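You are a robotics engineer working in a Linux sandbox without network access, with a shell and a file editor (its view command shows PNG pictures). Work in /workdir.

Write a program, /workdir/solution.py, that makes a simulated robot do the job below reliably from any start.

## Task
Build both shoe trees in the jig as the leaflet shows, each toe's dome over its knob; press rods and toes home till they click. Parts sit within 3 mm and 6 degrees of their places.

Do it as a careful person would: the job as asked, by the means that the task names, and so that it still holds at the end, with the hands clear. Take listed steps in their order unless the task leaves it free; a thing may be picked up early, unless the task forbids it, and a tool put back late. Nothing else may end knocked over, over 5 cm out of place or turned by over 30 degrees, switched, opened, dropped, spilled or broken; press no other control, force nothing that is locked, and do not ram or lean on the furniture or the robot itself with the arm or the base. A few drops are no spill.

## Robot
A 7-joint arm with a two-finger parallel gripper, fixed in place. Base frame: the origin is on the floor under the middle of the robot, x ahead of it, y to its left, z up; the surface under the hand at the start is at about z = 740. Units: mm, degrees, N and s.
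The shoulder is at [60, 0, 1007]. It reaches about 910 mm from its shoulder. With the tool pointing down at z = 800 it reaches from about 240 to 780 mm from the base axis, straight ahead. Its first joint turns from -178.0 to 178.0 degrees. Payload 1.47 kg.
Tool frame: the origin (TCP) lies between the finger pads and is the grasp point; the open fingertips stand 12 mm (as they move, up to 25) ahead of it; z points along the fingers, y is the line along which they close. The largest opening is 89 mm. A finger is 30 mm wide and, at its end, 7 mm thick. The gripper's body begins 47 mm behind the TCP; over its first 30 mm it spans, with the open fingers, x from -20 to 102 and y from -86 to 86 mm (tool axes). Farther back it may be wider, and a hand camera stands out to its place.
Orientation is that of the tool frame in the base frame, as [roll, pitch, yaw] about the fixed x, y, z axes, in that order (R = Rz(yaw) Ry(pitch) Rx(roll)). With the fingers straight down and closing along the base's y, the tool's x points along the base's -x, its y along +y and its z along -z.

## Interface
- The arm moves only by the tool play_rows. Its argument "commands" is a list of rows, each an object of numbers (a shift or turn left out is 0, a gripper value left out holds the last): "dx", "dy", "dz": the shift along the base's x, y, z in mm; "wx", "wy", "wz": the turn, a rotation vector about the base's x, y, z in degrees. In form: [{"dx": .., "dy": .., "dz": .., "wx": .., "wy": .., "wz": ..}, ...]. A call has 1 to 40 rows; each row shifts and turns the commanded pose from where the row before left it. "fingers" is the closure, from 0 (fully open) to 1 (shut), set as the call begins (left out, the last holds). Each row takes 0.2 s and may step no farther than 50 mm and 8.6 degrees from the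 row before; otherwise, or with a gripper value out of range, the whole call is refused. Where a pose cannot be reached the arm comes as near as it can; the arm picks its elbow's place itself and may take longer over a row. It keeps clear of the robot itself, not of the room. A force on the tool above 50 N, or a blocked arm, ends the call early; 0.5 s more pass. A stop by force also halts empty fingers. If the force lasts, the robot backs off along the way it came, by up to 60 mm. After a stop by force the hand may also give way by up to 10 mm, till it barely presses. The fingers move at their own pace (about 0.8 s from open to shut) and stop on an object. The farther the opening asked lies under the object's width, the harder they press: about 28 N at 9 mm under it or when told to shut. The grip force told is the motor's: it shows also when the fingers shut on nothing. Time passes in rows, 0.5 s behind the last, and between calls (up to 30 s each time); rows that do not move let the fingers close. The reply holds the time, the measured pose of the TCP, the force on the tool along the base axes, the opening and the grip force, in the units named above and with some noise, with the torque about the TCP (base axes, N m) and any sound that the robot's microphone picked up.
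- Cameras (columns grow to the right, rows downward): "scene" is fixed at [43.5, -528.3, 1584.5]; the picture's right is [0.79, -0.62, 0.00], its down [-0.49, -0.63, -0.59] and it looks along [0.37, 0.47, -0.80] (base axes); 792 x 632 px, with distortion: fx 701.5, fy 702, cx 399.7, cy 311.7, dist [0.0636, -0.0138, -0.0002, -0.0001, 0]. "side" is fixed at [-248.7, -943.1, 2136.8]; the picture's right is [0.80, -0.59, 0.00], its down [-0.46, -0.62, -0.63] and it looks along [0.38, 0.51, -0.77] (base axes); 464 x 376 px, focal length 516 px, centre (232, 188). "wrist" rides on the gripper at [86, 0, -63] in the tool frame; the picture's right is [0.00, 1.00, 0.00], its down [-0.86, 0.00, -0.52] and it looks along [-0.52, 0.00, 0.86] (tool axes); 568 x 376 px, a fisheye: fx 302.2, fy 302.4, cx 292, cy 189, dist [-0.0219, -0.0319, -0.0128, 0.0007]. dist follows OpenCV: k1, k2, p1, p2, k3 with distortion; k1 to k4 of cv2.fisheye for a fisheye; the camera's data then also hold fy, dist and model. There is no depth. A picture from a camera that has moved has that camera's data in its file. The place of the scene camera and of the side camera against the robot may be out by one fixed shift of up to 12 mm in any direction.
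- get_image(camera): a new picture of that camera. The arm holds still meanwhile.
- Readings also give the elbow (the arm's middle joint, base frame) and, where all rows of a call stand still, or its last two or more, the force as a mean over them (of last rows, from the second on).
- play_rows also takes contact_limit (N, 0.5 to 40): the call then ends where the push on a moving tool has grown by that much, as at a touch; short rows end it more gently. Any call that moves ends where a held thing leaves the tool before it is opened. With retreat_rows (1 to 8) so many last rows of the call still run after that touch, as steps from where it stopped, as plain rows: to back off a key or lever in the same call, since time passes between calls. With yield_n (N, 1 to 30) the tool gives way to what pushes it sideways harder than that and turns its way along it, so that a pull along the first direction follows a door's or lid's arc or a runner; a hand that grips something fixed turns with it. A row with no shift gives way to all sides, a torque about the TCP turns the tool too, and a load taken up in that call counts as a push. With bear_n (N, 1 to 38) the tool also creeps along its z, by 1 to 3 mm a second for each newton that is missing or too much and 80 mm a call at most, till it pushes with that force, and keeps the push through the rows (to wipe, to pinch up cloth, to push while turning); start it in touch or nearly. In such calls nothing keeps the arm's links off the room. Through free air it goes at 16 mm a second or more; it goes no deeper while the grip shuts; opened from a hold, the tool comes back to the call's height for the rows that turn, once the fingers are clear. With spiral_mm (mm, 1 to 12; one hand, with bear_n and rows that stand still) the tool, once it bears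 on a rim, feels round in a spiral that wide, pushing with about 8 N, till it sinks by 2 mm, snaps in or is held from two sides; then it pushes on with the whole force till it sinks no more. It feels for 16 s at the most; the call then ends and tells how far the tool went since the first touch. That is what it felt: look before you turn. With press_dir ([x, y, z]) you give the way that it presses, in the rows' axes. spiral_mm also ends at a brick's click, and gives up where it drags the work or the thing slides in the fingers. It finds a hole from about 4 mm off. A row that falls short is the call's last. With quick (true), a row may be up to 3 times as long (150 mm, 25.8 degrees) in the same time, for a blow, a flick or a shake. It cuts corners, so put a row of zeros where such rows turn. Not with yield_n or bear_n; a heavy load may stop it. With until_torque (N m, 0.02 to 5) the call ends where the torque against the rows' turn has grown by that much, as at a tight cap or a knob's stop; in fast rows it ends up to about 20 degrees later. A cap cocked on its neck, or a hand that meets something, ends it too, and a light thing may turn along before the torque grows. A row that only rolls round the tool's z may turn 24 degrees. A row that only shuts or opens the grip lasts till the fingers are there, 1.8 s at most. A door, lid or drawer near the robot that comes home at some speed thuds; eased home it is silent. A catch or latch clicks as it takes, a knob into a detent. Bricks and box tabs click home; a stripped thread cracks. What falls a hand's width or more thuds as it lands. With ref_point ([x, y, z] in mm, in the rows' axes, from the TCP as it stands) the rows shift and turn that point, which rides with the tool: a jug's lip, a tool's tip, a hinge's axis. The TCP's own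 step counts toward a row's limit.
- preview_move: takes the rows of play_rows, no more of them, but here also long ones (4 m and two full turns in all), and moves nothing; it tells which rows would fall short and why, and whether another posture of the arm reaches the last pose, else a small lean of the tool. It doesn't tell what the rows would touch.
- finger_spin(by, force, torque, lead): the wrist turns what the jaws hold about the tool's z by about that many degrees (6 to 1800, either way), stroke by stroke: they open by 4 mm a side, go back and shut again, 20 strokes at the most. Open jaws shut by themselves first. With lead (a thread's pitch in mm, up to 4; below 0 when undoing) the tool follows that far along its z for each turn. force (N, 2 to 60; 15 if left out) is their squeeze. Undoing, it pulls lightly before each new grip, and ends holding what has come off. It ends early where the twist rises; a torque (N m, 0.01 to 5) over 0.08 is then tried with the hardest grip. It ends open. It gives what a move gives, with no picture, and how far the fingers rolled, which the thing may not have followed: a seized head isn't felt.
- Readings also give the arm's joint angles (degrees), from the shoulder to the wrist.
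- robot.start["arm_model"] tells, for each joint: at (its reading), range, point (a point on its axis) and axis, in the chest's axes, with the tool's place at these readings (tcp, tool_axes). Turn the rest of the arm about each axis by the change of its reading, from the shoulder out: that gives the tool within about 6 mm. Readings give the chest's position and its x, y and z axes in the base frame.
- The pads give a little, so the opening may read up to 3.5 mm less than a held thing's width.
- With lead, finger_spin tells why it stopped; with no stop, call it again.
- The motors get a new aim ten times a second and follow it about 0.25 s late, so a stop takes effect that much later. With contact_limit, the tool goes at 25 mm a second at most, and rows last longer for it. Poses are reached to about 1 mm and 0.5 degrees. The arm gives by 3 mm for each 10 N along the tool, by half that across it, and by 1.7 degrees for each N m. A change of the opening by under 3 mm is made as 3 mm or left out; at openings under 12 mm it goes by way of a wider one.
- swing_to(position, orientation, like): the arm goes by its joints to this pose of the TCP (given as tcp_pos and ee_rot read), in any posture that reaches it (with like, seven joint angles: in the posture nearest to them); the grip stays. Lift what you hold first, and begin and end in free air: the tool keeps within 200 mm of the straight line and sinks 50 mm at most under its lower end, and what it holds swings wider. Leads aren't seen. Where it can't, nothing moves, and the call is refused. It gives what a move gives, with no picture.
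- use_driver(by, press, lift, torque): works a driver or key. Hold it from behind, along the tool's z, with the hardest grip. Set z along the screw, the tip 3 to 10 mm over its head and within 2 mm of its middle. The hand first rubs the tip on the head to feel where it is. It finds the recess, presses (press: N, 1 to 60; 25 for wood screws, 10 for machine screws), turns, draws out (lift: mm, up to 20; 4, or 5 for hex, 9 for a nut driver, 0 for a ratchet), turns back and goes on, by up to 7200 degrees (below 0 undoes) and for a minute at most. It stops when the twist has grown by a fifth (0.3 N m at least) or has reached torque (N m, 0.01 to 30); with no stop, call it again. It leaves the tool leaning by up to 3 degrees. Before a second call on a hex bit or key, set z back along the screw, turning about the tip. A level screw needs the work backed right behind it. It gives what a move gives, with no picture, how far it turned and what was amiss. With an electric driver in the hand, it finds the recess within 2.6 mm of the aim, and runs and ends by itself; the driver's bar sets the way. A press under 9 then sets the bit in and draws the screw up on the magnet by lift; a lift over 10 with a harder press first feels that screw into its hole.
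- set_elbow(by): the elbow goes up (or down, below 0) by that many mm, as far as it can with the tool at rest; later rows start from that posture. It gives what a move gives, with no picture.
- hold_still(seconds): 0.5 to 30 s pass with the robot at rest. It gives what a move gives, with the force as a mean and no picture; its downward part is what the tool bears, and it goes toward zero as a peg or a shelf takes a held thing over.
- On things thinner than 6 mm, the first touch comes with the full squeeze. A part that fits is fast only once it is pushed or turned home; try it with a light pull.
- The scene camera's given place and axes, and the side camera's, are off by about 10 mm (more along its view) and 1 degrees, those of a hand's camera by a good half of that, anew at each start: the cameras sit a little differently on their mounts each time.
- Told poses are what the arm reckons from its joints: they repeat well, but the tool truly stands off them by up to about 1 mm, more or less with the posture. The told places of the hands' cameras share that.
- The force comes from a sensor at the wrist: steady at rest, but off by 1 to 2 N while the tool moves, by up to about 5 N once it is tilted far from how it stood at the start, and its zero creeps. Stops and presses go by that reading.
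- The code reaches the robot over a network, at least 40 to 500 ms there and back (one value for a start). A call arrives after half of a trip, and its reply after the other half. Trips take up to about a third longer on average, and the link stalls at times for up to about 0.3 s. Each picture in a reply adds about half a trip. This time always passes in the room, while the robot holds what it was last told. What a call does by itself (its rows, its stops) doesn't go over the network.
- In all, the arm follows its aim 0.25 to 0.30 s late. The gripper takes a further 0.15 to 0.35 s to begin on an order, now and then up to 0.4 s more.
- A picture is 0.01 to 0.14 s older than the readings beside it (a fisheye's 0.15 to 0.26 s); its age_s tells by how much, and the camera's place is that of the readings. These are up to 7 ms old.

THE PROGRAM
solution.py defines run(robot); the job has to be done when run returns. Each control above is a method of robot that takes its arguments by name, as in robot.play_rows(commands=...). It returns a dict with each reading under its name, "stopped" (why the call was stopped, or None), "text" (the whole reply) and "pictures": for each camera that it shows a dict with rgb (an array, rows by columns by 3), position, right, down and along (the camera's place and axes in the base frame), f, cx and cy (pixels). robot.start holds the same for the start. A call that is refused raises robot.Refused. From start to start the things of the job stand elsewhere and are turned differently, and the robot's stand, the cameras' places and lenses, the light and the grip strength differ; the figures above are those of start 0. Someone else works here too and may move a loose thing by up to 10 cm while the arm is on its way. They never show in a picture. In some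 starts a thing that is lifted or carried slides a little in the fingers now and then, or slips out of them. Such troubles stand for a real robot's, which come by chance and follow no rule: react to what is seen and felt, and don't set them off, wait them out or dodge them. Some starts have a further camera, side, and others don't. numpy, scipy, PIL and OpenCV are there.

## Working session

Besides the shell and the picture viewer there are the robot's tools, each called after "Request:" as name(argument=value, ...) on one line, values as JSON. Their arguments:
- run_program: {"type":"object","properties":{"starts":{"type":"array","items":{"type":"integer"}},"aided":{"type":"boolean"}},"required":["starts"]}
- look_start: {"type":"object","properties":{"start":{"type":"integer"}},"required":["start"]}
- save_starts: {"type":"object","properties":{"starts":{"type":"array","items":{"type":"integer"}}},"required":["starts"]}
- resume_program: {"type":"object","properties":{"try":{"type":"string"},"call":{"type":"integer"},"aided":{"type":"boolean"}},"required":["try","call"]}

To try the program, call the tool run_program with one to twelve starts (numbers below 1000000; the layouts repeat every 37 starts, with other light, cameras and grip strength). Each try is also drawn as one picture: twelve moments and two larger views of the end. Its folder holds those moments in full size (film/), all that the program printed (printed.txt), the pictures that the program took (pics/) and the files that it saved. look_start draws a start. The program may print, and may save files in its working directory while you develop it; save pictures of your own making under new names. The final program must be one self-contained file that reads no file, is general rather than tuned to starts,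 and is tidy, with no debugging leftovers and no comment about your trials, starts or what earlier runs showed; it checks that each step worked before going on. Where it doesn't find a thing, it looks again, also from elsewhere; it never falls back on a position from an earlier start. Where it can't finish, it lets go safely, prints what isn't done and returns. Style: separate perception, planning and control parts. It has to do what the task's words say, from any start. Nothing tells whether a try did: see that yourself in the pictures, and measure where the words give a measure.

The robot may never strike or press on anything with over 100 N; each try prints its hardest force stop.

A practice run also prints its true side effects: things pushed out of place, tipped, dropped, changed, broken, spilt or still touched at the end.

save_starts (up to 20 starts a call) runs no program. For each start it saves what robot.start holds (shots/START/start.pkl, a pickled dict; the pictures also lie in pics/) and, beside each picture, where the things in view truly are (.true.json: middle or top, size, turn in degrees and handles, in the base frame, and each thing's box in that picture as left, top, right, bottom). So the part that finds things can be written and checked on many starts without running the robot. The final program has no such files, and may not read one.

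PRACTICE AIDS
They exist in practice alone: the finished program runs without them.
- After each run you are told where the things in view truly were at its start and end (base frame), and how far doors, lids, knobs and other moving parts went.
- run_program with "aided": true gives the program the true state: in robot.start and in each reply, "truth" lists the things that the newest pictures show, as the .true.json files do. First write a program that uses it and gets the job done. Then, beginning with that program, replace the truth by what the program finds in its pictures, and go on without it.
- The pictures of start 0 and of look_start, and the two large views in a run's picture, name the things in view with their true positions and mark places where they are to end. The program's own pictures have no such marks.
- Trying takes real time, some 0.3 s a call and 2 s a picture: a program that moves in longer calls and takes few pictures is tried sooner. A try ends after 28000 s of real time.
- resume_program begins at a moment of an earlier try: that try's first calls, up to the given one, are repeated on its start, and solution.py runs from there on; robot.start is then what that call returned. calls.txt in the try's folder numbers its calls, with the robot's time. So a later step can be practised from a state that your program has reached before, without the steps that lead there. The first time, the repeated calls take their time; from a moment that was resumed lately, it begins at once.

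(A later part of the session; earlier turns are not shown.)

```bash
cd /workdir; cat src/d_plan.py
```

```text
# ======================================================================================
# Planning
# ======================================================================================

class ArmModel:
    """The arm's kinematics, for many postures at once, with the elbow kept on top."""

    def __init__(self, start):
        model = start['arm_model']
        chest = frame(np.array(start['chest axes']).T, start['chest position'])
        self.zero = np.array(model['at'])
        self.points = apply(chest, model['point'])
        self.axes = unit(np.array(model['axis']) @ chest[:3, :3].T)
        self.crosses = np.cross(np.eye(3), self.axes[:, None])
        self.tool = chest @ frame(Rotation.from_matrix(np.array(model['tool_axes']).T).as_matrix(), model['tcp'])
        self.shoulder = self.points[0]
        # Well inside the joints' ranges, and short of a stretched elbow.
        self.low, self.high = (np.array(model['range']) + (12, -12)).T
        self.low[3], self.high[3] = 36.0, 168.0
        self.low[4], self.high[4] = -125.0, 125.0

    def forward(self, joints):
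        """The tool's poses, and a point on and the direction of each joint's axis."""
        angles = np.radians(np.atleast_2d(joints) - self.zero)[..., None, None]
        turns = np.eye(3) + np.sin(angles) * self.crosses + (1 - np.cos(angles)) * (self.crosses @ self.crosses)
        link = np.tile(np.eye(4), (len(angles), 1, 1))
        points, axes = np.empty((2, len(angles), 7, 3))
        for k in range(7):
            points[:, k], axes[:, k] = link[:, :3, :3] @ self.points[k] + link[:, :3, 3], link[:, :3, :3] @ self.axes[k]
            link[:, :3, :3] = link[:, :3, :3] @ turns[:, k]
            link[:, :3, 3] = points[:, k] - link[:, :3, :3] @ self.points[k]
        return link @ self.tool, points, axes

    def solve_near(self, poses, near):
        """Joint angles for the poses, next to the given ones; not a number where there are none."""
        joints, found = np.array(near, float), np.full((len(poses), 7), np.nan)
        joints[:, 2] = 0.0
        wrists = poses[:, :3, 3] - 247 * poses[:, :3, 2] - self.shoulder
        open_ = np.flatnonzero((np.linalg.norm(wrists, axis=1) < 725) & ~np.isnan(joints[:, 0]))
        for _ in range(25):
            if not len(open_):
                break
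            reached, points, axes = self.forward(joints[open_])
            twist = Rotation.from_matrix(poses[open_, :3, :3] @ reached[:, :3, :3].swapaxes(1, 2)).as_rotvec()
            error = np.c_[(poses[open_] - reached)[:, :3, 3] / 300, twist]
            there = np.abs(error).max(1) < 5e-4
            found[open_[there]] = joints[open_[there]]
            slopes = np.concatenate([np.cross(axes, reached[:, None, :3, 3] - points) / 300, axes], 2)
            slopes[:, 2] = 0
            steps = (slopes @ np.linalg.solve(slopes.swapaxes(1, 2) @ slopes + 1e-4 * np.eye(6), error[..., None]))[..., 0]
            joints[open_] += np.degrees(steps) / np.maximum(1.0, 2 * np.abs(steps).max(1, keepdims=True))
            joints[:, 3] = np.maximum(joints[:, 3], self.low[3] - 5)
            open_ = open_[~there]
        found[:, 6] = wrap(found[:, 6])
        found[np.any((found < self.low) | (found > self.high), axis=1)] = np.nan
        return found

    def solve(self, poses):
        """Joint angles for the poses; not a number where they are out of reach."""
        bearings = heading((poses[:, :3, 3] - 247 * poses[:, :3, 2] - self.shoulder).T)
        found = np.full((len(poses), 7), np.nan)
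        for twist, bend in ((0, 60), (0, -30)):
            open_ = np.isnan(found[:, 0])
            near = np.tile([0.0, 20, 0, 110, twist, bend, 0], (open_.sum(), 1))
            near[:, 0] = bearings[open_]
            rest = self.forward(near)[0][:, :3, :3].swapaxes(1, 2) @ poses[open_, :3, :3]
            near[:, 6] = np.degrees(np.arctan2(rest[:, 1, 0] - rest[:, 0, 1], rest[:, 0, 0] + rest[:, 1, 1]))
            found[open_] = self.solve_near(poses[open_], near)
        return found

    def forearm(self, joints):
        """The centres of balls of 48 mm radius that fill the arm from its elbow to its wrist; both bulge to one side."""
        _, points, axes = self.forward(joints)
        elbow, wrist, hinge, along, across = points[:, 3], points[:, 4], axes[:, 3], axes[:, 4], axes[:, 5]
        centres = [wrist - back * along for back in range(0, 271, 45)]
        centres += [wrist - back * along - out * across for back, out in ((0, 35), (0, 66), (45, 66), (90, 52), (130, 25))]
        centres += [wrist - 265 * along - 60 * hinge, elbow - 80 * hinge, elbow, points[:, 6] - 97 * axes[:, 6]]
        return np.stack(centres, 1)

    @staticmethod
    def strain(joints):
        """A cost for postures near a joint's end, a stretched elbow or a straight wrist."""
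        _, _, _, elbow, twist, bend, roll = np.abs(joints).T
        excess = (roll - 120) / 30, (55 - elbow) / 15, (elbow - 152) / 15, (20 - bend) / 8, (twist - 80) / 30
        return np.maximum(excess, 0).sum(0)


def finger_balls(opening):
    """Balls (x, y, z, radius) in the tool frame that fill the fingers."""
    tip, inner = fingertip(opening), opening / 2
    balls = []
    for side in (-1, 1):
        balls += [(x, side * (inner + 3.5), tip - 2.0, 2.0) for x in (-13.5, 13.5)]
        balls += [(x, side * (inner + 3.5), tip - z, 3.5) for x in (-12, -4, 4, 12) for z in (3.5, 12)]
        balls += [(x, side * (inner + 6.5), tip - z, 6.5) for x in (-9, 0, 9) for z in (22, 32)]
    return np.array(balls)


def body_balls(opening):
    """Likewise for the fingers' links, the gripper's body, the camera and the wrist."""
    tip, inner = fingertip(opening), opening / 2
    balls = [(0, 0, -135, 45), (0, 0, -175, 48), (0, 0, -215, 46), (0, 0, -260, 50), (88, 0, -68, 21), (60, 0, -98, 14)]
    for side in (-1, 1):
        balls += [(x, side * (inner + 11), tip - 45, 9) for x in (-7, 7)]
        balls += [(0, side * (inner + 28), tip - 60, 13), (0, side * (inner / 2 + 40), -80, 14), (0, side * 50, -165, 14)]
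        balls += [(0, side * y, -67, 20) for y in (9, 28)] + [(0, side * 22, -100, 30)]
        balls += [(-50, side * 12, z, 19) for z in (-88, -120)]
    return np.array(balls, float)


def hand_balls(opening):
    return np.vstack([finger_balls(opening), body_balls(opening)])


def balls_of(shape, pose):
    """Balls that fill a shape at a pose."""
    low, high = shape.points.min(0), shape.points.max(0)
    radius = min(9.0, (high - low).min() / 2)
    lines = [np.linspace(a + radius, b - radius, int((b - a - radius) / 14) + 1) for a, b in zip(low, high)]
    centres = np.array(list(itertools.product(*lines)))
    return np.c_[apply(pose, centres), np.full(len(centres), radius)]


class Obstacles:
    """The boxes of things, which the hand and what it holds keep clear of."""

    def __init__(self, things):
        self.boxes = [box for thing in things for box in thing.boxes]

    def gaps(self, centres, radii):
        """For each set of balls, the least room to a box, up to 30 mm."""
        least = np.full(len(centres), 30.0)
        middles = centres.mean(1)
        sizes = (np.linalg.norm(centres - middles[:, None], axis=2) + radii).max(1, initial=0)
        for pose, half in self.boxes:
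            near = box_distance(middles, pose, half) < sizes + 30
            least[near] = np.minimum(least[near], (box_distance(centres[near], pose, half) - radii).min(1))
        return least

    def room(self, poses, balls):
        """For each pose of the tool, the room between balls in its frame and the boxes."""
        return self.gaps(balls[:, :3] @ poses[:, :3, :3].swapaxes(1, 2) + poses[:, None, :3, 3], balls[:, 3])

    def forearm_room(self, arm, joints):
        """Likewise for the forearm in each posture, less an allowance for the elbow, which wanders."""
        centres = arm.forearm(joints)
        return np.minimum(self.gaps(centres, 48.0 + 14), centres[..., 2].min(1) - 48 - 14 - TABLE_Z)


def lowest(poses, balls):
    """For each pose of the tool, the height of the lowest point of balls in its frame."""
    return (poses[:, 2, :3] @ balls[:, :3].T - balls[:, 3]).min(1) + poses[:, 2, 3]


def box_distance(points, pose, half):
    excess = np.abs((points - pose[:3, 3]) @ pose[:3, :3]) - half
    return np.linalg.norm(np.maximum(excess, 0), axis=-1) + np.minimum(excess.max(-1), 0)


class Router:
    """Finds ways through free air."""

    def __init__(self, arm):
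        self.arm = arm

    def raised(self, joints, height):
        """A posture with the tool turned alike but lifted to a height, drawn in or out as far as reach demands."""
        pose = self.arm.forward(joints)[0][0]
        if pose[2, 3] >= height:
            return joints
        inward = unit((self.arm.shoulder - pose[:3, 3]) * (1, 1, 0))
        poses = np.array([moved(pose, (height - pose[2, 3]) * Z + pull * inward) for pull in (0, 20, 45, 80, 130, -40, -90)])
        found = self.arm.solve_near(poses, [joints] * len(poses))
        found = found[np.abs(found[:, 6] - joints[6]) < 90]
        return found[0] if len(found) else joints

    def is_clear(self, way, obstacles, balls):
        """Whether there is room all along a way; near its ends, no less than there is at them."""
        poses = self.arm.forward(way)[0]
        for room in (obstacles.room(poses, balls), (lowest(poses, balls) - TABLE_Z) / 4, obstacles.forearm_room(self.arm, way) + 10):
            needed = [room[end] - 2 + np.linalg.norm(poses[:, :3, 3] - poses[end, :3, 3], axis=1) / 10 for end in (0, -1)]
            if np.any(room < np.minimum(22, np.minimum(*needed))):
                return False
        return True

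    def route(self, start, goal, obstacles, balls):
        """Postures along the lowest clear way from one posture to another; None if there is none."""
        heights = (750, 850, 880, 915, 955, 1000, 1050, 1110, 1190, 1280)
        leaving, arriving = ({height: self.raised(end, height) for height in heights} for end in (start, goal))
        overhead = np.array([(start[0] + goal[0]) / 2, -5, 0, 95, 0, 85, (start[6] + goal[6]) / 2])
        pairs = sorted(itertools.product(heights, heights), key=lambda pair: sum(pair) + 0.3 * max(pair))
        for detour, (first, last) in itertools.product(([], [overhead]), pairs):
            stations = [start, leaving[first], *detour, arriving[last], goal]
            way = np.vstack([np.linspace(a, b, 2 + int(np.abs(a - b).max() / 1.5)) for a, b in zip(stations, stations[1:])])
            if self.is_clear(way, obstacles, balls):
                return way
        return None


def tool_down(yaw, lean=0.0):
    """The tool pointing down with its camera towards the yaw, and leaning its fingers that way by so much."""
    return turn(Z, yaw) @ turn(Y, -lean) @ turn(X, 180)


def looking_at(target, yaw, lean, range_):
    """The tool's pose that has a point in the middle of the hand camera's picture."""
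    tool = tool_down(yaw, lean)
    return moved(tool, target - apply(tool @ MOUNT, (0, 0, range_)))


# ---- Grips, and how to get a thing from one pose to another with them ----------------

BACK_OFF = 75.0                # the hand comes and goes along its fingers, from this far back
REGRASP_COST = 3.0


@dataclass
class Grip:
    pose: np.ndarray           # the tool in the thing's frame
    width: float               # of the thing between the pads
    opening: float             # of the fingers as they come and go
    cost: float
    fits: bool = True          # whether the thing may be built in with this grip, or only handled


def grips_at(point, closing, leans, width, opening, depth, cost=0.0, aside=0.0, fits=True, both_ways=True):
    """Grips that have a point of the thing so deep between the pads, and so far aside towards their leading corner.

    The pads close along the heading given; with no lean the fingers point along the thing's -z.
    """
    grips = []
    for yaw, lean in itertools.product((closing + 90, closing - 90)[:1 + both_ways], leans):
        tool = moved(tool_down(yaw, lean), point) @ shift(aside * np.sign(lean), 0, depth - fingertip(width))
        grips.append(Grip(tool, width, opening, cost + min(abs(lean), 45) / 40 * fits, fits))
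    return grips


def either_side(*leans):
    return sorted({side * lean for lean in leans for side in (-1, 1)})


def leaves_room(shape, grip):
    """Whether the gripper's body stays clear of the thing that it holds."""
    balls = body_balls(grip.opening)
    return (np.linalg.norm(apply(grip.pose, balls[:, :3])[:, None] - shape.points, axis=2) - balls[:, 3:]).min() > 3


def make_grips():
    all_round = range(-180, 180, 15)
    slight, strong, square = either_side(0, 10, 20), either_side(30, 45), either_side(90)
    heel = (grips_at((0, -4, -12), 0, slight + strong, 54, 72, 12)
            + grips_at((0, 9, -14), 90, slight + strong, 60.5, 78, 10, cost=1.5)
            + grips_at((0, -4, -32), 0, all_round, 54, 72, 10, cost=1.0, fits=False)
            + grips_at((0, 2.5, -42), 90, either_side(*range(60, 181, 15)), 46.5, 66, 10, cost=1.0, fits=False))
    for side in (-1, 1):
        heel += grips_at((-2 * side, -0.5, -40), 62 * side, either_side(*range(45, 136, 15)), 52, 70, 14, cost=1.5, fits=False)
    toe = (grips_at((0, -8, 76), 0, slight, 74, 88.8, 10)
           + grips_at((0, -7, 60), 0, strong, 76, 88.8, 10)
           + grips_at((0, -2, 84), 90, slight, 37, 60, 14, cost=2.0, fits=False)
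           + grips_at((0, -7, 55), 0, range(-180, 180, 10), 77, 88.8, 10, cost=0.5, fits=False)
           + grips_at((0, -5, 55), 0, either_side(40, 50, 60, 70), 77, 88.8, 7, cost=1.5, aside=-6, fits=False)
           + grips_at((0, 1, 45), 90, either_side(45, 60, 75), 45, 66, 14, cost=1.5, fits=False))
    for roll in either_side(10, 17, 24, 30):
        rolled = grips_at((0, -7, 35), roll, either_side(*range(45, 136, 15)), 77, 88.8, 9 + abs(roll) / 6, 1 + abs(roll) / 8, fits=False)
        toe += [grip for grip in rolled if grip.pose[1, 2] > 0]
    rod = (grips_at((0, 0, 42), 0, slight + strong, 7, 20, 14, both_ways=False)
           + grips_at((0, 0, 12), 0, square, 7, 20, 2.3, cost=1.0, both_ways=False))
    spring = (grips_at((0, 0, 12), 0, slight + strong, 13.6, 26, 10, both_ways=False)
              + grips_at((0, 0, 5), 0, square, 13.6, 26, 5, cost=1.0, both_ways=False))
    ferrule = (grips_at((0, 0, 0), 0, [0], 16, 28, 4.3, both_ways=False)
               + grips_at((0, 0, 0), 0, square, 16, 28, 6, cost=1.5, both_ways=False))
    for lean, aside, depth in ((10, 6, 2.8), (20, 8, 2.0), (45, 11, 2.2)):
        ferrule += grips_at((0, 0, 0), 0, either_side(lean), 16, 28, depth, lean / 40, aside, both_ways=False)
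    return {shape: [grip for grip in grips if leaves_room(shape, grip)]
            for shape, grips in ((HEEL, heel), (TOE, toe), (ROD, rod), (SPRING, spring), (FERRULE, ferrule))}


GRIPS = make_grips()


def alike_poses(shape, pose):
    """The poses in which a shape fills the same place."""
    if not shape.round:
        return pose[None]
    across = np.cross(pose[:3, 2], Z)
    if np.linalg.norm(across) > 0.5:
        pose = pose @ turn(Z, heading(across @ pose[:3, :3]))
    return np.array([pose @ turn(X, flip) @ turn(Z, spin) for flip in (0, 180) for spin in range(0, 360, 15)])


@dataclass
class Transfer:
    """The next move for a thing: the tool's pose that takes it, the grip, and whether that grip can build it in."""
    tool: np.ndarray
    grip: Grip
    final: bool
    cost: float


class Planner:
    """Chooses grips, and places to put a thing down for a new grip, among the things as they stand."""

    def __init__(self, arm, obstacles, table, failed):
        """The last are poses of the tool that have not worked out, and are to be avoided."""
        self.arm, self.obstacles, self.table, self.failed = arm, obstacles, table, failed

    def tool_costs(self, tools, width, opening, rise):
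        """What it costs to take or leave a thing with the tool at each pose; infinite where it cannot be done."""
        costs = np.full(len(tools), np.inf)
        fingers, body = np.vstack([finger_balls(width), finger_balls(opening)]), body_balls(opening)
        left = np.flatnonzero((tools[:, 2, 2] < 0.1) & (lowest(tools, fingers) > TABLE_Z + 0.9)
                              & (lowest(tools, body) > TABLE_Z + 8))
        joints = self.arm.solve(tools[left])
        strain = self.arm.strain(joints)
        for stations in (tools[left] @ shift(z=-BACK_OFF), shift(z=rise) @ tools[left]):
            others = self.arm.solve_near(stations, joints)
            strain = np.maximum(strain, self.arm.strain(others)) + np.where(np.abs(others - joints).max(1) < 45, 0, np.nan)
        left, joints, strain = (values[~np.isnan(strain)] for values in (left, joints, strain))
        room = self.obstacles.forearm_room(self.arm, joints)
        for way in ([tools[left] @ shift(z=-back) for back in np.linspace(0, BACK_OFF, 4)]
                    + [shift(z=up) @ tools[left] for up in (rise / 2, rise)]):
            room = np.minimum.reduce([room, self.obstacles.room(way, fingers), self.obstacles.room(way, body) - 3])
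        tight = np.minimum(room, lowest(tools[left], body) - TABLE_Z - 5)
        costs[left] = np.where(room > 1.5, strain + np.maximum(0, 12 - tight) / 5 + (1 + tools[left, 2, 2]), np.inf)
        for tool in self.failed:
            costs += 8 * (np.linalg.norm((tools - tool)[:, :3] * (60, 60, 60, 1), axis=(1, 2)) < 35)
        return costs

    def grip_costs(self, poses, grips, rise):
        """The same for a thing at each pose (rows) and each grip (columns)."""
        costs = np.empty((len(poses), len(grips)))
        for size in {(grip.width, grip.opening) for grip in grips}:
            columns = [k for k, grip in enumerate(grips) if (grip.width, grip.opening) == size]
            tools = poses[:, None] @ np.array([grips[k].pose for k in columns])
            costs[:, columns] = self.tool_costs(tools.reshape(-1, 4, 4), *size, rise).reshape(len(poses), -1)
        return costs

    def free_spots(self, shape, near, count=6):
        """Open places on the table within easy reach."""
        grid = np.mgrid[-700:701:25, -700:701:25].reshape(2, -1).T
        spots = np.c_[grid + self.arm.shoulder[:2], np.full(len(grid), TABLE_Z + 10)]
        reach = np.linalg.norm(grid, axis=1)
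        edge = np.array([inside_by(self.table, spot) for spot in spots])
        room = np.min([box_distance(spots, *box) for box in self.obstacles.boxes], axis=0)
        merit = np.minimum(np.minimum(room, edge + 20), 140) - np.abs(reach - 520) / 4 - np.linalg.norm(spots - near, axis=1) / 15
        merit[(room < shape.radius + 10) | (edge < shape.radius + 15) | (reach < 330) | (reach > 680)] = -np.inf
        chosen = []
        while len(chosen) < count and np.isfinite(merit.max()):
            chosen.append(spots[merit.argmax()])
            merit[np.linalg.norm(spots - chosen[-1], axis=1) < 90] = -np.inf
        return chosen

    def fitting_costs(self, shape, goal, rise):
        grips = GRIPS[shape]
        costs = self.grip_costs(alike_poses(shape, goal), grips, rise).min(0)
        return np.where([grip.fits for grip in grips], costs, np.inf)

    def stopovers(self, shape, near, fitting):
        """Poses to put a thing down in, the cost of finishing from each, and that of finishing with each grip."""
        rests = ['upright'] * (shape is not ROD and shape is not SPRING) if shape.round else list(shape.rests)[:3]
        yaws = [0] if shape.round else range(0, 360, 20)
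        poses = [shape.resting(rest, *spot[:2], yaw) for spot in self.free_spots(shape, near) for rest in rests for yaw in yaws]
        if not poses:
            return [], np.zeros(0), fitting
        alike = np.array([alike_poses(shape, pose) for pose in poses])
        costs = self.grip_costs(alike.reshape(-1, 4, 4), GRIPS[shape], 30).reshape(*alike.shape[:2], -1).min(1)
        own, holding = np.array([grip.cost for grip in GRIPS[shape]]), fitting
        for _ in range(3):
            standing = (costs + own + holding).min(1) + REGRASP_COST
            holding = np.minimum(fitting, (costs + standing[:, None]).min(0))
        return poses, standing, holding

    def transfer(self, thing, lift, goal, rise):
        """The best way to take up a thing that is to go to the goal; None if there is none."""
        grips, poses = GRIPS[thing.shape], alike_poses(thing.shape, thing.pose)
        taking = self.grip_costs(poses, grips, lift) + [grip.cost for grip in grips]
        fitting = holding = self.fitting_costs(thing.shape, goal, rise)
        if (taking + fitting).min() > taking.min() + REGRASP_COST:
            holding = self.stopovers(thing.shape, thing.centre, fitting)[2]
        costs = taking + holding
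        pose, grip = np.unravel_index(costs.argmin(), costs.shape)
        if np.isinf(costs[pose, grip]):
            return None
        return Transfer(poses[pose] @ grips[grip].pose, grips[grip], holding[grip] == fitting[grip], costs[pose, grip])

    def leaving(self, shape, held, grip, poses, rise):
        """For a thing held at a pose in the tool frame: the cost of leaving it at each pose, and the tool's pose."""
        tools = np.array([alike_poses(shape, pose) for pose in poses]) @ inverse(held)
        costs = self.tool_costs(tools.reshape(-1, 4, 4), grip.width, grip.opening, rise).reshape(len(poses), -1)
        return costs.min(1), tools[np.arange(len(poses)), costs.argmin(1)]

    def stopover(self, shape, held, grip, near, goal, rise):
        """The tool's pose for putting down a held thing so that it can best be taken on to the goal; or None."""
        poses, standing, _ = self.stopovers(shape, near, self.fitting_costs(shape, goal, rise))
        if not poses:
            return None
        costs, tools = self.leaving(shape, held, grip, [moved(pose, 4 * Z) for pose in poses], 30)
        costs = costs + np.minimum(standing, 50)
        return moved(tools[costs.argmin()], -4 * Z) if np.isfinite(costs.min()) else None

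    def parking(self, shape, held, grip, near):
        """The tool's pose for putting down a held thing anyhow; or None."""
        rests = ['lying'] if shape is ROD else list(shape.rests)[:3]
        poses = [shape.resting(rest, *spot[:2], yaw)
                 for spot in self.free_spots(shape, near) for rest in rests for yaw in range(0, 360, 30)]
        if not poses:
            return None
        costs, tools = self.leaving(shape, held, grip, [moved(pose, 4 * Z) for pose in poses], 30)
        return moved(tools[costs.argmin()], -4 * Z) if np.isfinite(costs.min()) else None

    def pressing(self, point, tool):
        """The pose, turned little from the tool's, in which the shut fingertips rest on a point; or None."""
        tools = np.array([moved(tool_down(yaw, lean), point) @ shift(z=-fingertip(0))
                          for yaw in range(0, 360, 15) for lean in (0, 8)])
        costs = self.tool_costs(tools, 0, 0, 20) + [np.linalg.norm(rotation_between(tool, other)) / 90 for other in tools]
        costs[1::2] += 2
        return tools[costs.argmin()] if np.isfinite(costs.min()) else None

    def dragging(self, thing):
        """For a thing that cannot be gripped where it is: the tool's pose that presses on it, and a pull into the open."""
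        shape, balls = thing.shape, balls_of(thing.shape, np.eye(4))
        pulls = np.array([length * turn(Z, yaw)[:3, 0] for length in (50, 80, 120) for yaw in range(0, 360, 20)])
        ways = np.array([[moved(thing.pose, share * pull) for share in (0, 0.25, 0.5, 0.75, 1)] for pull in pulls])
        room = self.obstacles.room(ways.reshape(-1, 4, 4), balls).reshape(len(pulls), -1)
        costs = np.array([self.grip_costs(alike_poses(shape, way[-1])[::3], GRIPS[shape], 30).min() for way in ways])
        costs = np.minimum(costs, 10) + np.linalg.norm(pulls, axis=1) / 60 - room[:, -1] / 10
        costs += [np.maximum(0, distance(thing.centre + pull, self.arm.shoulder) - 720) / 30 for pull in pulls]
        top = np.r_[thing.centre[:2], thing.solids[0][:, 2].max()]
        for k in np.argsort(costs):
            if room[k].min() < min(room[k, 0] - 1, 3) or inside_by(self.table, thing.centre + pulls[k]) < 70:
                continue
            point = top - unit(pulls[k]) * 0.35 * (top[2] - TABLE_Z)
            tools = np.array([moved(tool_down(yaw, lean), point) @ shift(13 * (lean > 0), 0, -fingertip(0))
                              for yaw in range(0, 360, 15) for lean in (0, 20, 35, 50)])
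            efforts = self.tool_costs(tools, 0, 0, 20) + self.tool_costs(shift(*pulls[k]) @ tools, 0, 0, 20)
            if np.isfinite(efforts.min()):
                return tools[efforts.argmin()], pulls[k]
        return None
```

```bash
cd /workdir; cat src/a_base.py src/b_things.py src/e_control.py
```

```text
"""Builds a pair of shoe trees in their jig: heels, rods, springs, ferrules, toes.

Lengths are in mm, angles in degrees, forces in N. A pose is a 4 x 4 matrix in the base frame.
The parts of this file: geometry, the things' shapes, perception, planning, control, and last the job.
"""
import contextlib
import functools
import itertools
from dataclasses import dataclass, field

import cv2
import numpy as np
from scipy.ndimage import gaussian_filter1d
from scipy.spatial.transform import Rotation

# ======================================================================================
# Geometry
# ======================================================================================

X, Y, Z = np.eye(3)


def unit(v):
    v = np.asarray(v, float)
    return v / (np.linalg.norm(v, axis=-1, keepdims=True) + 1e-12)


def wrap(angle):
    return (angle + 180.0) % 360.0 - 180.0


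def frame(rotation=None, position=(0, 0, 0)):
    pose = np.eye(4)
    if rotation is not None:
        pose[:3, :3] = rotation
    pose[:3, 3] = position
    return pose


def shift(x=0.0, y=0.0, z=0.0):
    return frame(position=(x, y, z))


def turn(axis, angle=1.0):
    """The turn about an axis by its length times the angle."""
    return frame(cv2.Rodrigues(np.radians(np.asarray(axis, float) * angle))[0])


def nudge(step):
    """The pose made of a shift (first three numbers) and a rotation vector (last three)."""
    return shift(*step[:3]) @ turn(step[3:6])


def inverse(pose):
    return frame(pose[:3, :3].T, -pose[:3, :3].T @ pose[:3, 3])


def apply(pose, points):
    return np.asarray(points, float) @ pose[:3, :3].T + pose[:3, 3]


def moved(pose, by):
    return shift(*by) @ pose


def turned_about(pose, point, rotation_vector):
    return shift(*point) @ turn(rotation_vector) @ shift(*-np.asarray(point)) @ pose


def rotation_between(start, end):
    """The rotation vector, in base axes, that turns one pose's axes into the other's."""
    return Rotation.from_matrix(end[:3, :3] @ start[:3, :3].T).as_rotvec(degrees=True)


def angle_between(a, b):
    return np.degrees(np.arccos(np.clip(unit(a) @ unit(b), -1, 1)))


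def heading(vector):
    return np.degrees(np.arctan2(vector[1], vector[0]))


def distance(a, b):
    return np.linalg.norm(np.asarray(a, float) - b)


# ======================================================================================
# The things: their shapes, in their own frames
# ======================================================================================

TABLE_Z = 740.0
HOLE_X = 14.0                  # the two holes of a heel or toe lie this far to either side
SOCKET_X = 75.0                # likewise the two sockets of the jig
ROD_LENGTH, SPRING_LENGTH, FERRULE_LENGTH = 109.0, 45.0, 12.0
HEEL_HEIGHT = 70.0
RACK_HEIGHT = 28.0
RACK_PLACES = (-60.0, -20.0, 20.0, 60.0)
RACK_ROW = 24.0
PLATE_HEIGHT, RIM_HEIGHT = 15.0, 49.2
LEAFLET_WIDTH, LEAFLET_HEIGHT, LEAFLET_LEAN = 424.0, 305.0, 28.0


def d_section(half_width, flat, dome, z, widest=0.29, count=40):
    """A D-shaped outline at height z, flat towards -y and domed towards +y."""
    t = np.arange(count) * 2 * np.pi / count
    power = np.where(np.sin(t) >= 0, 0.84, 0.41)
    x = np.sign(np.cos(t)) * np.abs(np.cos(t)) ** power
    y = widest + ((np.sin(t) >= 0) - widest) * np.abs(np.sin(t)) ** power
    return np.c_[half_width * x, flat + (dome - flat) * y, np.full(count, z)]


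def circle(radius, z, count=20):
    t = np.arange(count) * 2 * np.pi / count
    return np.c_[radius * np.cos(t), radius * np.sin(t), np.full(count, z)]


def rectangle(half_x, half_y, z):
    return np.array([[half_x, half_y, z], [-half_x, half_y, z], [-half_x, -half_y, z], [half_x, -half_y, z]])


def lathe(*profile):
    return np.vstack([circle(radius, z) for radius, z in profile])


@dataclass
class Marking:
    """A closed outline on a face, seen only from the side that the face's normal points to."""
    corners: np.ndarray
    normal: np.ndarray
    cue: str


@dataclass(eq=False)
class Shape:
    """What is known of a kind of thing: convex solids and markings to see, boxes to keep clear of."""
    name: str
    solids: list
    boxes: list
    markings: list = field(default_factory=list)
    colours: tuple = ()
    rests: dict = field(default_factory=dict)        # the ways it rests on a table; the first three are steady
    round: bool = False
    rocking: float = 0.1       # by so many degrees it may be tilted from a way to rest
    toppled: float = 1.0       # the odds that it rests otherwise than upright

    def __post_init__(self):
        self.points = np.vstack([points for points, _ in self.solids])
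        self.centre = (self.solids[0][0].min(0) + self.solids[0][0].max(0)) / 2
        self.radius = np.linalg.norm(self.points - self.centre, axis=1).max()
        self.area = 0.8 * np.prod(np.sort(np.ptp(self.points, axis=0))[1:])

    def freedom(self, pose):
        """How far a thing that rests about so may be shifted along, and turned about, the base's axes."""
        upright = abs(pose[2, 2]) > 0.95
        tilt = 0.1 if upright else self.rocking
        return 30, 30, 0.3 if upright or self.round else 0.8, tilt, tilt, 0.01 if upright and self.round else 30

    def resting(self, rest, x, y, yaw):
        """The pose in which the thing rests on the table with its centre over (x, y)."""
        pose = turn(Z, yaw) @ self.rests[rest] @ shift(*-self.centre)
        return moved(pose, (x, y, TABLE_Z - apply(pose, self.points)[:, 2].min()))

    def settled(self, pose):
        """The pose that the thing comes to rest in when it is let go on the table about so."""
        ups = [rest[2, :3] for rest in self.rests.values()]
        if self.round:
            ups = [unit(pose[2, :3] * (Z if abs(pose[2, 2]) > 0.7 else X + Y))]
        up = pose[:3, :3] @ max(ups, key=lambda up: pose[2, :3] @ up)
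        pose = turned_about(pose, apply(pose, self.centre), unit(np.cross(up, Z)) * angle_between(up, Z))
        return moved(pose, (TABLE_Z - apply(pose, self.points)[:, 2].min()) * Z)


def holes(z, normal):
    return [Marking(circle(3.75, z, 16) + side * HOLE_X * X, normal, 'dark') for side in (-1, 1)]


def make_heel():
    """Origin between the holes on top, +y towards the knob."""
    levels = ((-70, 17.8, -15.5, 15.8), (-66, 21.0, -18.3, 18.7), (-60, 23.6, -19.8, 21.8), (-50, 25.8, -20.7, 24.4),
              (-40, 26.9, -21.0, 25.9), (0, 27.0, -21.0, 26.0))
    body = np.vstack([d_section(half, flat, dome, z) for z, half, flat, dome in levels])
    knob = apply(shift(z=-14) @ turn(X, -90), lathe((2.8, 30.5), (6.5, 35.0), (6.5, 37.5), (4.5, 39.5)))
    rests = {'upright': np.eye(4), 'upside down': turn(X, 180), 'on its flat': turn(X, 90)}
    rests.update({f'rolled by {roll}': turn(X, -90) @ turn(Z, roll) for roll in (-82, -60, 60, 82)})
    return Shape('heel', [(body, 'wood'), (knob, 'brass')], [((-27, -21, -70), (27, 26, 0)), ((-7, 26, -21), (7, 40, -7))],
                 holes(0, Z), ('wood', 'brass'), rests, rocking=4.0)


def make_toe():
    """Origin between the holes in its foot, +y towards the dome, +z towards the tip."""
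    levels = ((0, 38.9, -20.8, 25.9), (30, 38.9, -20.9, 25.6), (45, 38.9, -20.8, 23.3), (60, 37.9, -20.7, 20.0),
              (75, 35.9, -20.4, 16.2), (90, 32.4, -19.8, 12.2), (100, 29.3, -19.2, 9.2), (110, 24.6, -18.4, 5.8),
              (117, 19.9, -17.3, 2.7), (122, 14.8, -16.1, -0.3), (125, 9.6, -14.1, -3.4), (126, 6.8, -13.0, -5.4))
    body = np.vstack([d_section(half, flat, dome, z) for z, half, flat, dome in levels])

    def slot(x, y_low, y_high, normal):
        corners = [[x - 1.75, y_low, 45], [x + 1.75, y_low, 45], [x + 1.75, y_high, 85], [x - 1.75, y_high, 85]]
        return Marking(np.array(corners), unit(normal), 'dark')

    slots = [slot(x, -20.6, -19.5, -Y) for x in (-20, 20)]
    slots += [slot(x, 19.6, 9.2, (x / 45, 1, 0.26)) for x in (-20, 20)]
    return Shape('toe', [(body, 'wood')], [((-39, -21, 0), (39, 26, 70)), ((-36, -21, 70), (36, 17, 126))],
                 holes(0, -Z) + slots, ('wood',),
                 {'upright': np.eye(4), 'on its dome': turn(X, -103.5), 'on its sole': turn(X, 90)}, rocking=2.0)


def make_round(name, radius, length, bevel, cue, colours, toppled=1.0):
    """A turned part: origin in the middle, z along its axis."""
    half = length / 2
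    body = lathe((radius - bevel, -half), (radius, bevel - half), (radius, half - bevel), (radius - bevel, half))
    return Shape(name, [(body, cue)], [((-radius, -radius, -half), (radius, radius, half))], [], colours,
                 {'upright': np.eye(4), 'lying': turn(X, 90)}, round=True, toppled=toppled)


def make_jig():
    """Origin on the table under its middle, +y towards the sockets' round sides."""
    plate = np.vstack([rectangle(129.6, 54.6, z) for z in (0, PLATE_HEIGHT)])
    sockets = [np.vstack([d_section(37, -31, 36.1, z, 0.36) for z in (PLATE_HEIGHT, RIM_HEIGHT)]) + x * X
               for x in (-SOCKET_X, SOCKET_X)]
    return Shape('jig', [(plate, 'green')] + [(socket, 'beige') for socket in sockets],
                 [(solid.min(0), solid.max(0)) for solid in (plate, *sockets)])


def make_rack():
    """Origin on the table under its middle, the springs' row towards +y."""
    block = np.vstack([rectangle(85, 45, z) for z in (0, RACK_HEIGHT)])
    return Shape('rack', [(block, 'beige')], [((-85, -45, 0), (85, 45, RACK_HEIGHT))], [], ('beige',),
                 {'upright': np.eye(4)})


def make_leaflet():
    """Origin in the middle of its lower edge, z up along its face, +y out of its face."""
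    half = LEAFLET_WIDTH / 2
    board = np.vstack([rectangle(half, 0.5, z) for z in (0, LEAFLET_HEIGHT)])
    return Shape('leaflet', [(board, 'paper')], [((-half - 5, -200, -5), (half + 5, 3, LEAFLET_HEIGHT + 10))])


HEEL, TOE, JIG, RACK, LEAFLET = make_heel(), make_toe(), make_jig(), make_rack(), make_leaflet()
ROD = make_round('rod', 3.5, ROD_LENGTH, 1.5, 'brass', ('brass',))
SPRING = make_round('spring', 6.8, SPRING_LENGTH, 0.5, 'any', ('grey', 'dark'))
FERRULE = make_round('ferrule', 8.0, FERRULE_LENGTH, 0.6, 'dark', ('dark', 'grey'), toppled=0.8)
PEDESTAL = Shape('pedestal', [(rectangle(1, 1, 0), 'any')], [((-150, -90, -600), (85, 90, 60))])


@dataclass(eq=False)
class Thing:
    shape: Shape
    pose: np.ndarray
    where: str = 'loose'       # or 'racked', 'built in', 'fixed'

    @property
    def centre(self):
        return apply(self.pose, self.shape.centre)

    @property
    def solids(self):
        return [apply(self.pose, points) for points, _ in self.shape.solids]

    @property
    def boxes(self):
        """Each box as the pose of its middle and its half sizes."""
        return [(self.pose @ shift(*np.add(low, high) / 2), np.subtract(high, low) / 2) for low, high in self.shape.boxes]


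# ======================================================================================
# Control
# ======================================================================================

class Trouble(Exception):
    """A step did not go as planned."""


STILL = np.zeros(6)


def step_between(start, end):
    return np.r_[(end - start)[:3, 3], rotation_between(start, end)]


def stepped(pose, step):
    return moved(turned_about(pose, pose[:3, 3], step[3:]), step[:3])


class Hand:
    """Moves the robot, and keeps its latest readings and the pose that it was last sent to."""

    def __init__(self, robot):
        self.robot = robot
        self.mount_error = np.eye(4)
        self.clicks = self.slips = 0
        self._read(robot.start)

    def _read(self, reply, aim=None):
        """Takes in a reply. The aim is what the rows add up to, where that is known; readings in free air improve it."""
        self.reply = reply
        self.pose = frame(Rotation.from_euler('xyz', reply['ee_rot'], degrees=True).as_matrix(), reply['tcp_pos'])
        self.joints = np.array(reply['joint angles'])
        self.opening = reply['gripper_width']
        self.force = np.array(reply['ft_force'])
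        self.clicks += 'snap' in str(reply.get('heard'))
        self.slips += 'left the tool' in str(reply.get('stopped'))
        if aim is None or distance(aim[:3, 3], self.pose[:3, 3]) > 15:
            self.aim, self._readings = self.pose, 1
        else:
            self.aim = aim
        return reply

    def rows(self, steps, **options):
        """Plays steps (shift and rotation vector each), in as many calls as it takes; tells why it stopped."""
        for first in range(0, len(steps), 40):
            batch = steps[first:first + 40]
            rows = [dict(zip(('dx', 'dy', 'dz', 'wx', 'wy', 'wz'), map(float, step))) for step in batch]
            reply = self.robot.play_rows(commands=rows, **options)
            as_told = not reply['stopped'] and not {'bear_n', 'yield_n'} & set(options)
            self._read(reply, functools.reduce(stepped, batch, self.aim) if as_told else None)
            if reply['stopped']:
                break
        return self.reply['stopped']

    def follow(self, poses, stride=40.0, swing=7.5, **options):
        """Goes along closely spaced poses, easing in and out; the stride and the swing are a row's most."""
        poses = [self.aim, *poses]
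        steps = [step_between(a, b) for a, b in zip(poses, poses[1:])]
        effort = np.cumsum([0] + [max(np.linalg.norm(s[:3]) / stride, np.linalg.norm(s[3:]) / swing) + 1e-6 for s in steps])
        pace = np.ones(int(np.ceil(effort[-1])) + 1)
        pace[[0, -1]] = 0.5
        stations = [self.aim]
        for at in np.cumsum(pace) / pace.sum() * effort[-1]:
            k = min(np.searchsorted(effort, at), len(steps)) - 1
            stations.append(stepped(poses[k], steps[k] * (at - effort[k]) / (effort[k + 1] - effort[k])))
        return self.rows([step_between(a, b) for a, b in zip(stations, stations[1:])] + [STILL], **options)

    def line(self, pose, stride=20.0, **options):
        return self.follow([pose], stride, **options)

    def trust_reading(self):
        """After a move through free air, the measured pose tells of the aim, give or take the joints' play."""
        self._readings = min(self._readings + 1, 5) if distance(self.aim[:3, 3], self.pose[:3, 3]) < 1.8 else 1
        self.aim = stepped(self.aim, step_between(self.aim, self.pose) / self._readings)

    def feel(self, pose, stride, limit=4.0):
        """Goes straight to a pose, or as far as a touch; tells whether it was stopped."""
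        return bool(self.line(pose, stride, contact_limit=limit))

    def press(self, force, depth):
        """Pushes straight down, till a click, the force or the depth, and eases off.

        The arm bends aside under load, so each step also takes the tool back to the line that it began on.
        """
        start, aim, clicks = self.pose, self.aim, self.clicks
        for _ in range(40):
            if self.clicks > clicks or self.force[2] > force or start[2, 3] - self.pose[2, 3] > depth:
                break
            step = 0.8 * step_between(self.pose, start)
            step[2] = -np.clip((force + 1 - self.force[2]) / 3, 0.5, 1.8)
            if self.rows([step]):
                break
        self.line(moved(aim, (self.pose[2, 3] - start[2, 3]) * Z), 3)

    def set_opening(self, opening):
        self.rows([STILL] * 3, fingers=float(np.clip(1 - opening / 88.8, 0, 1)))

    def swing(self, pose, joints):
        """Goes by the joints into a posture; tells whether the robot found a way there."""
        angles = Rotation.from_matrix(pose[:3, :3]).as_euler('xyz', degrees=True)
        try:
            self._read(self.robot.swing_to(position=pose[:3, 3].tolist(), orientation=angles.tolist(), like=joints.tolist()))
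        except self.robot.Refused:
            return False
        return not self.reply['stopped']

    def picture(self, camera='wrist'):
        data = self.robot.get_image(camera=camera)['pictures'][camera]
        return Picture(data, self.pose, self.opening, self.mount_error) if camera == 'wrist' else Picture(data)
```

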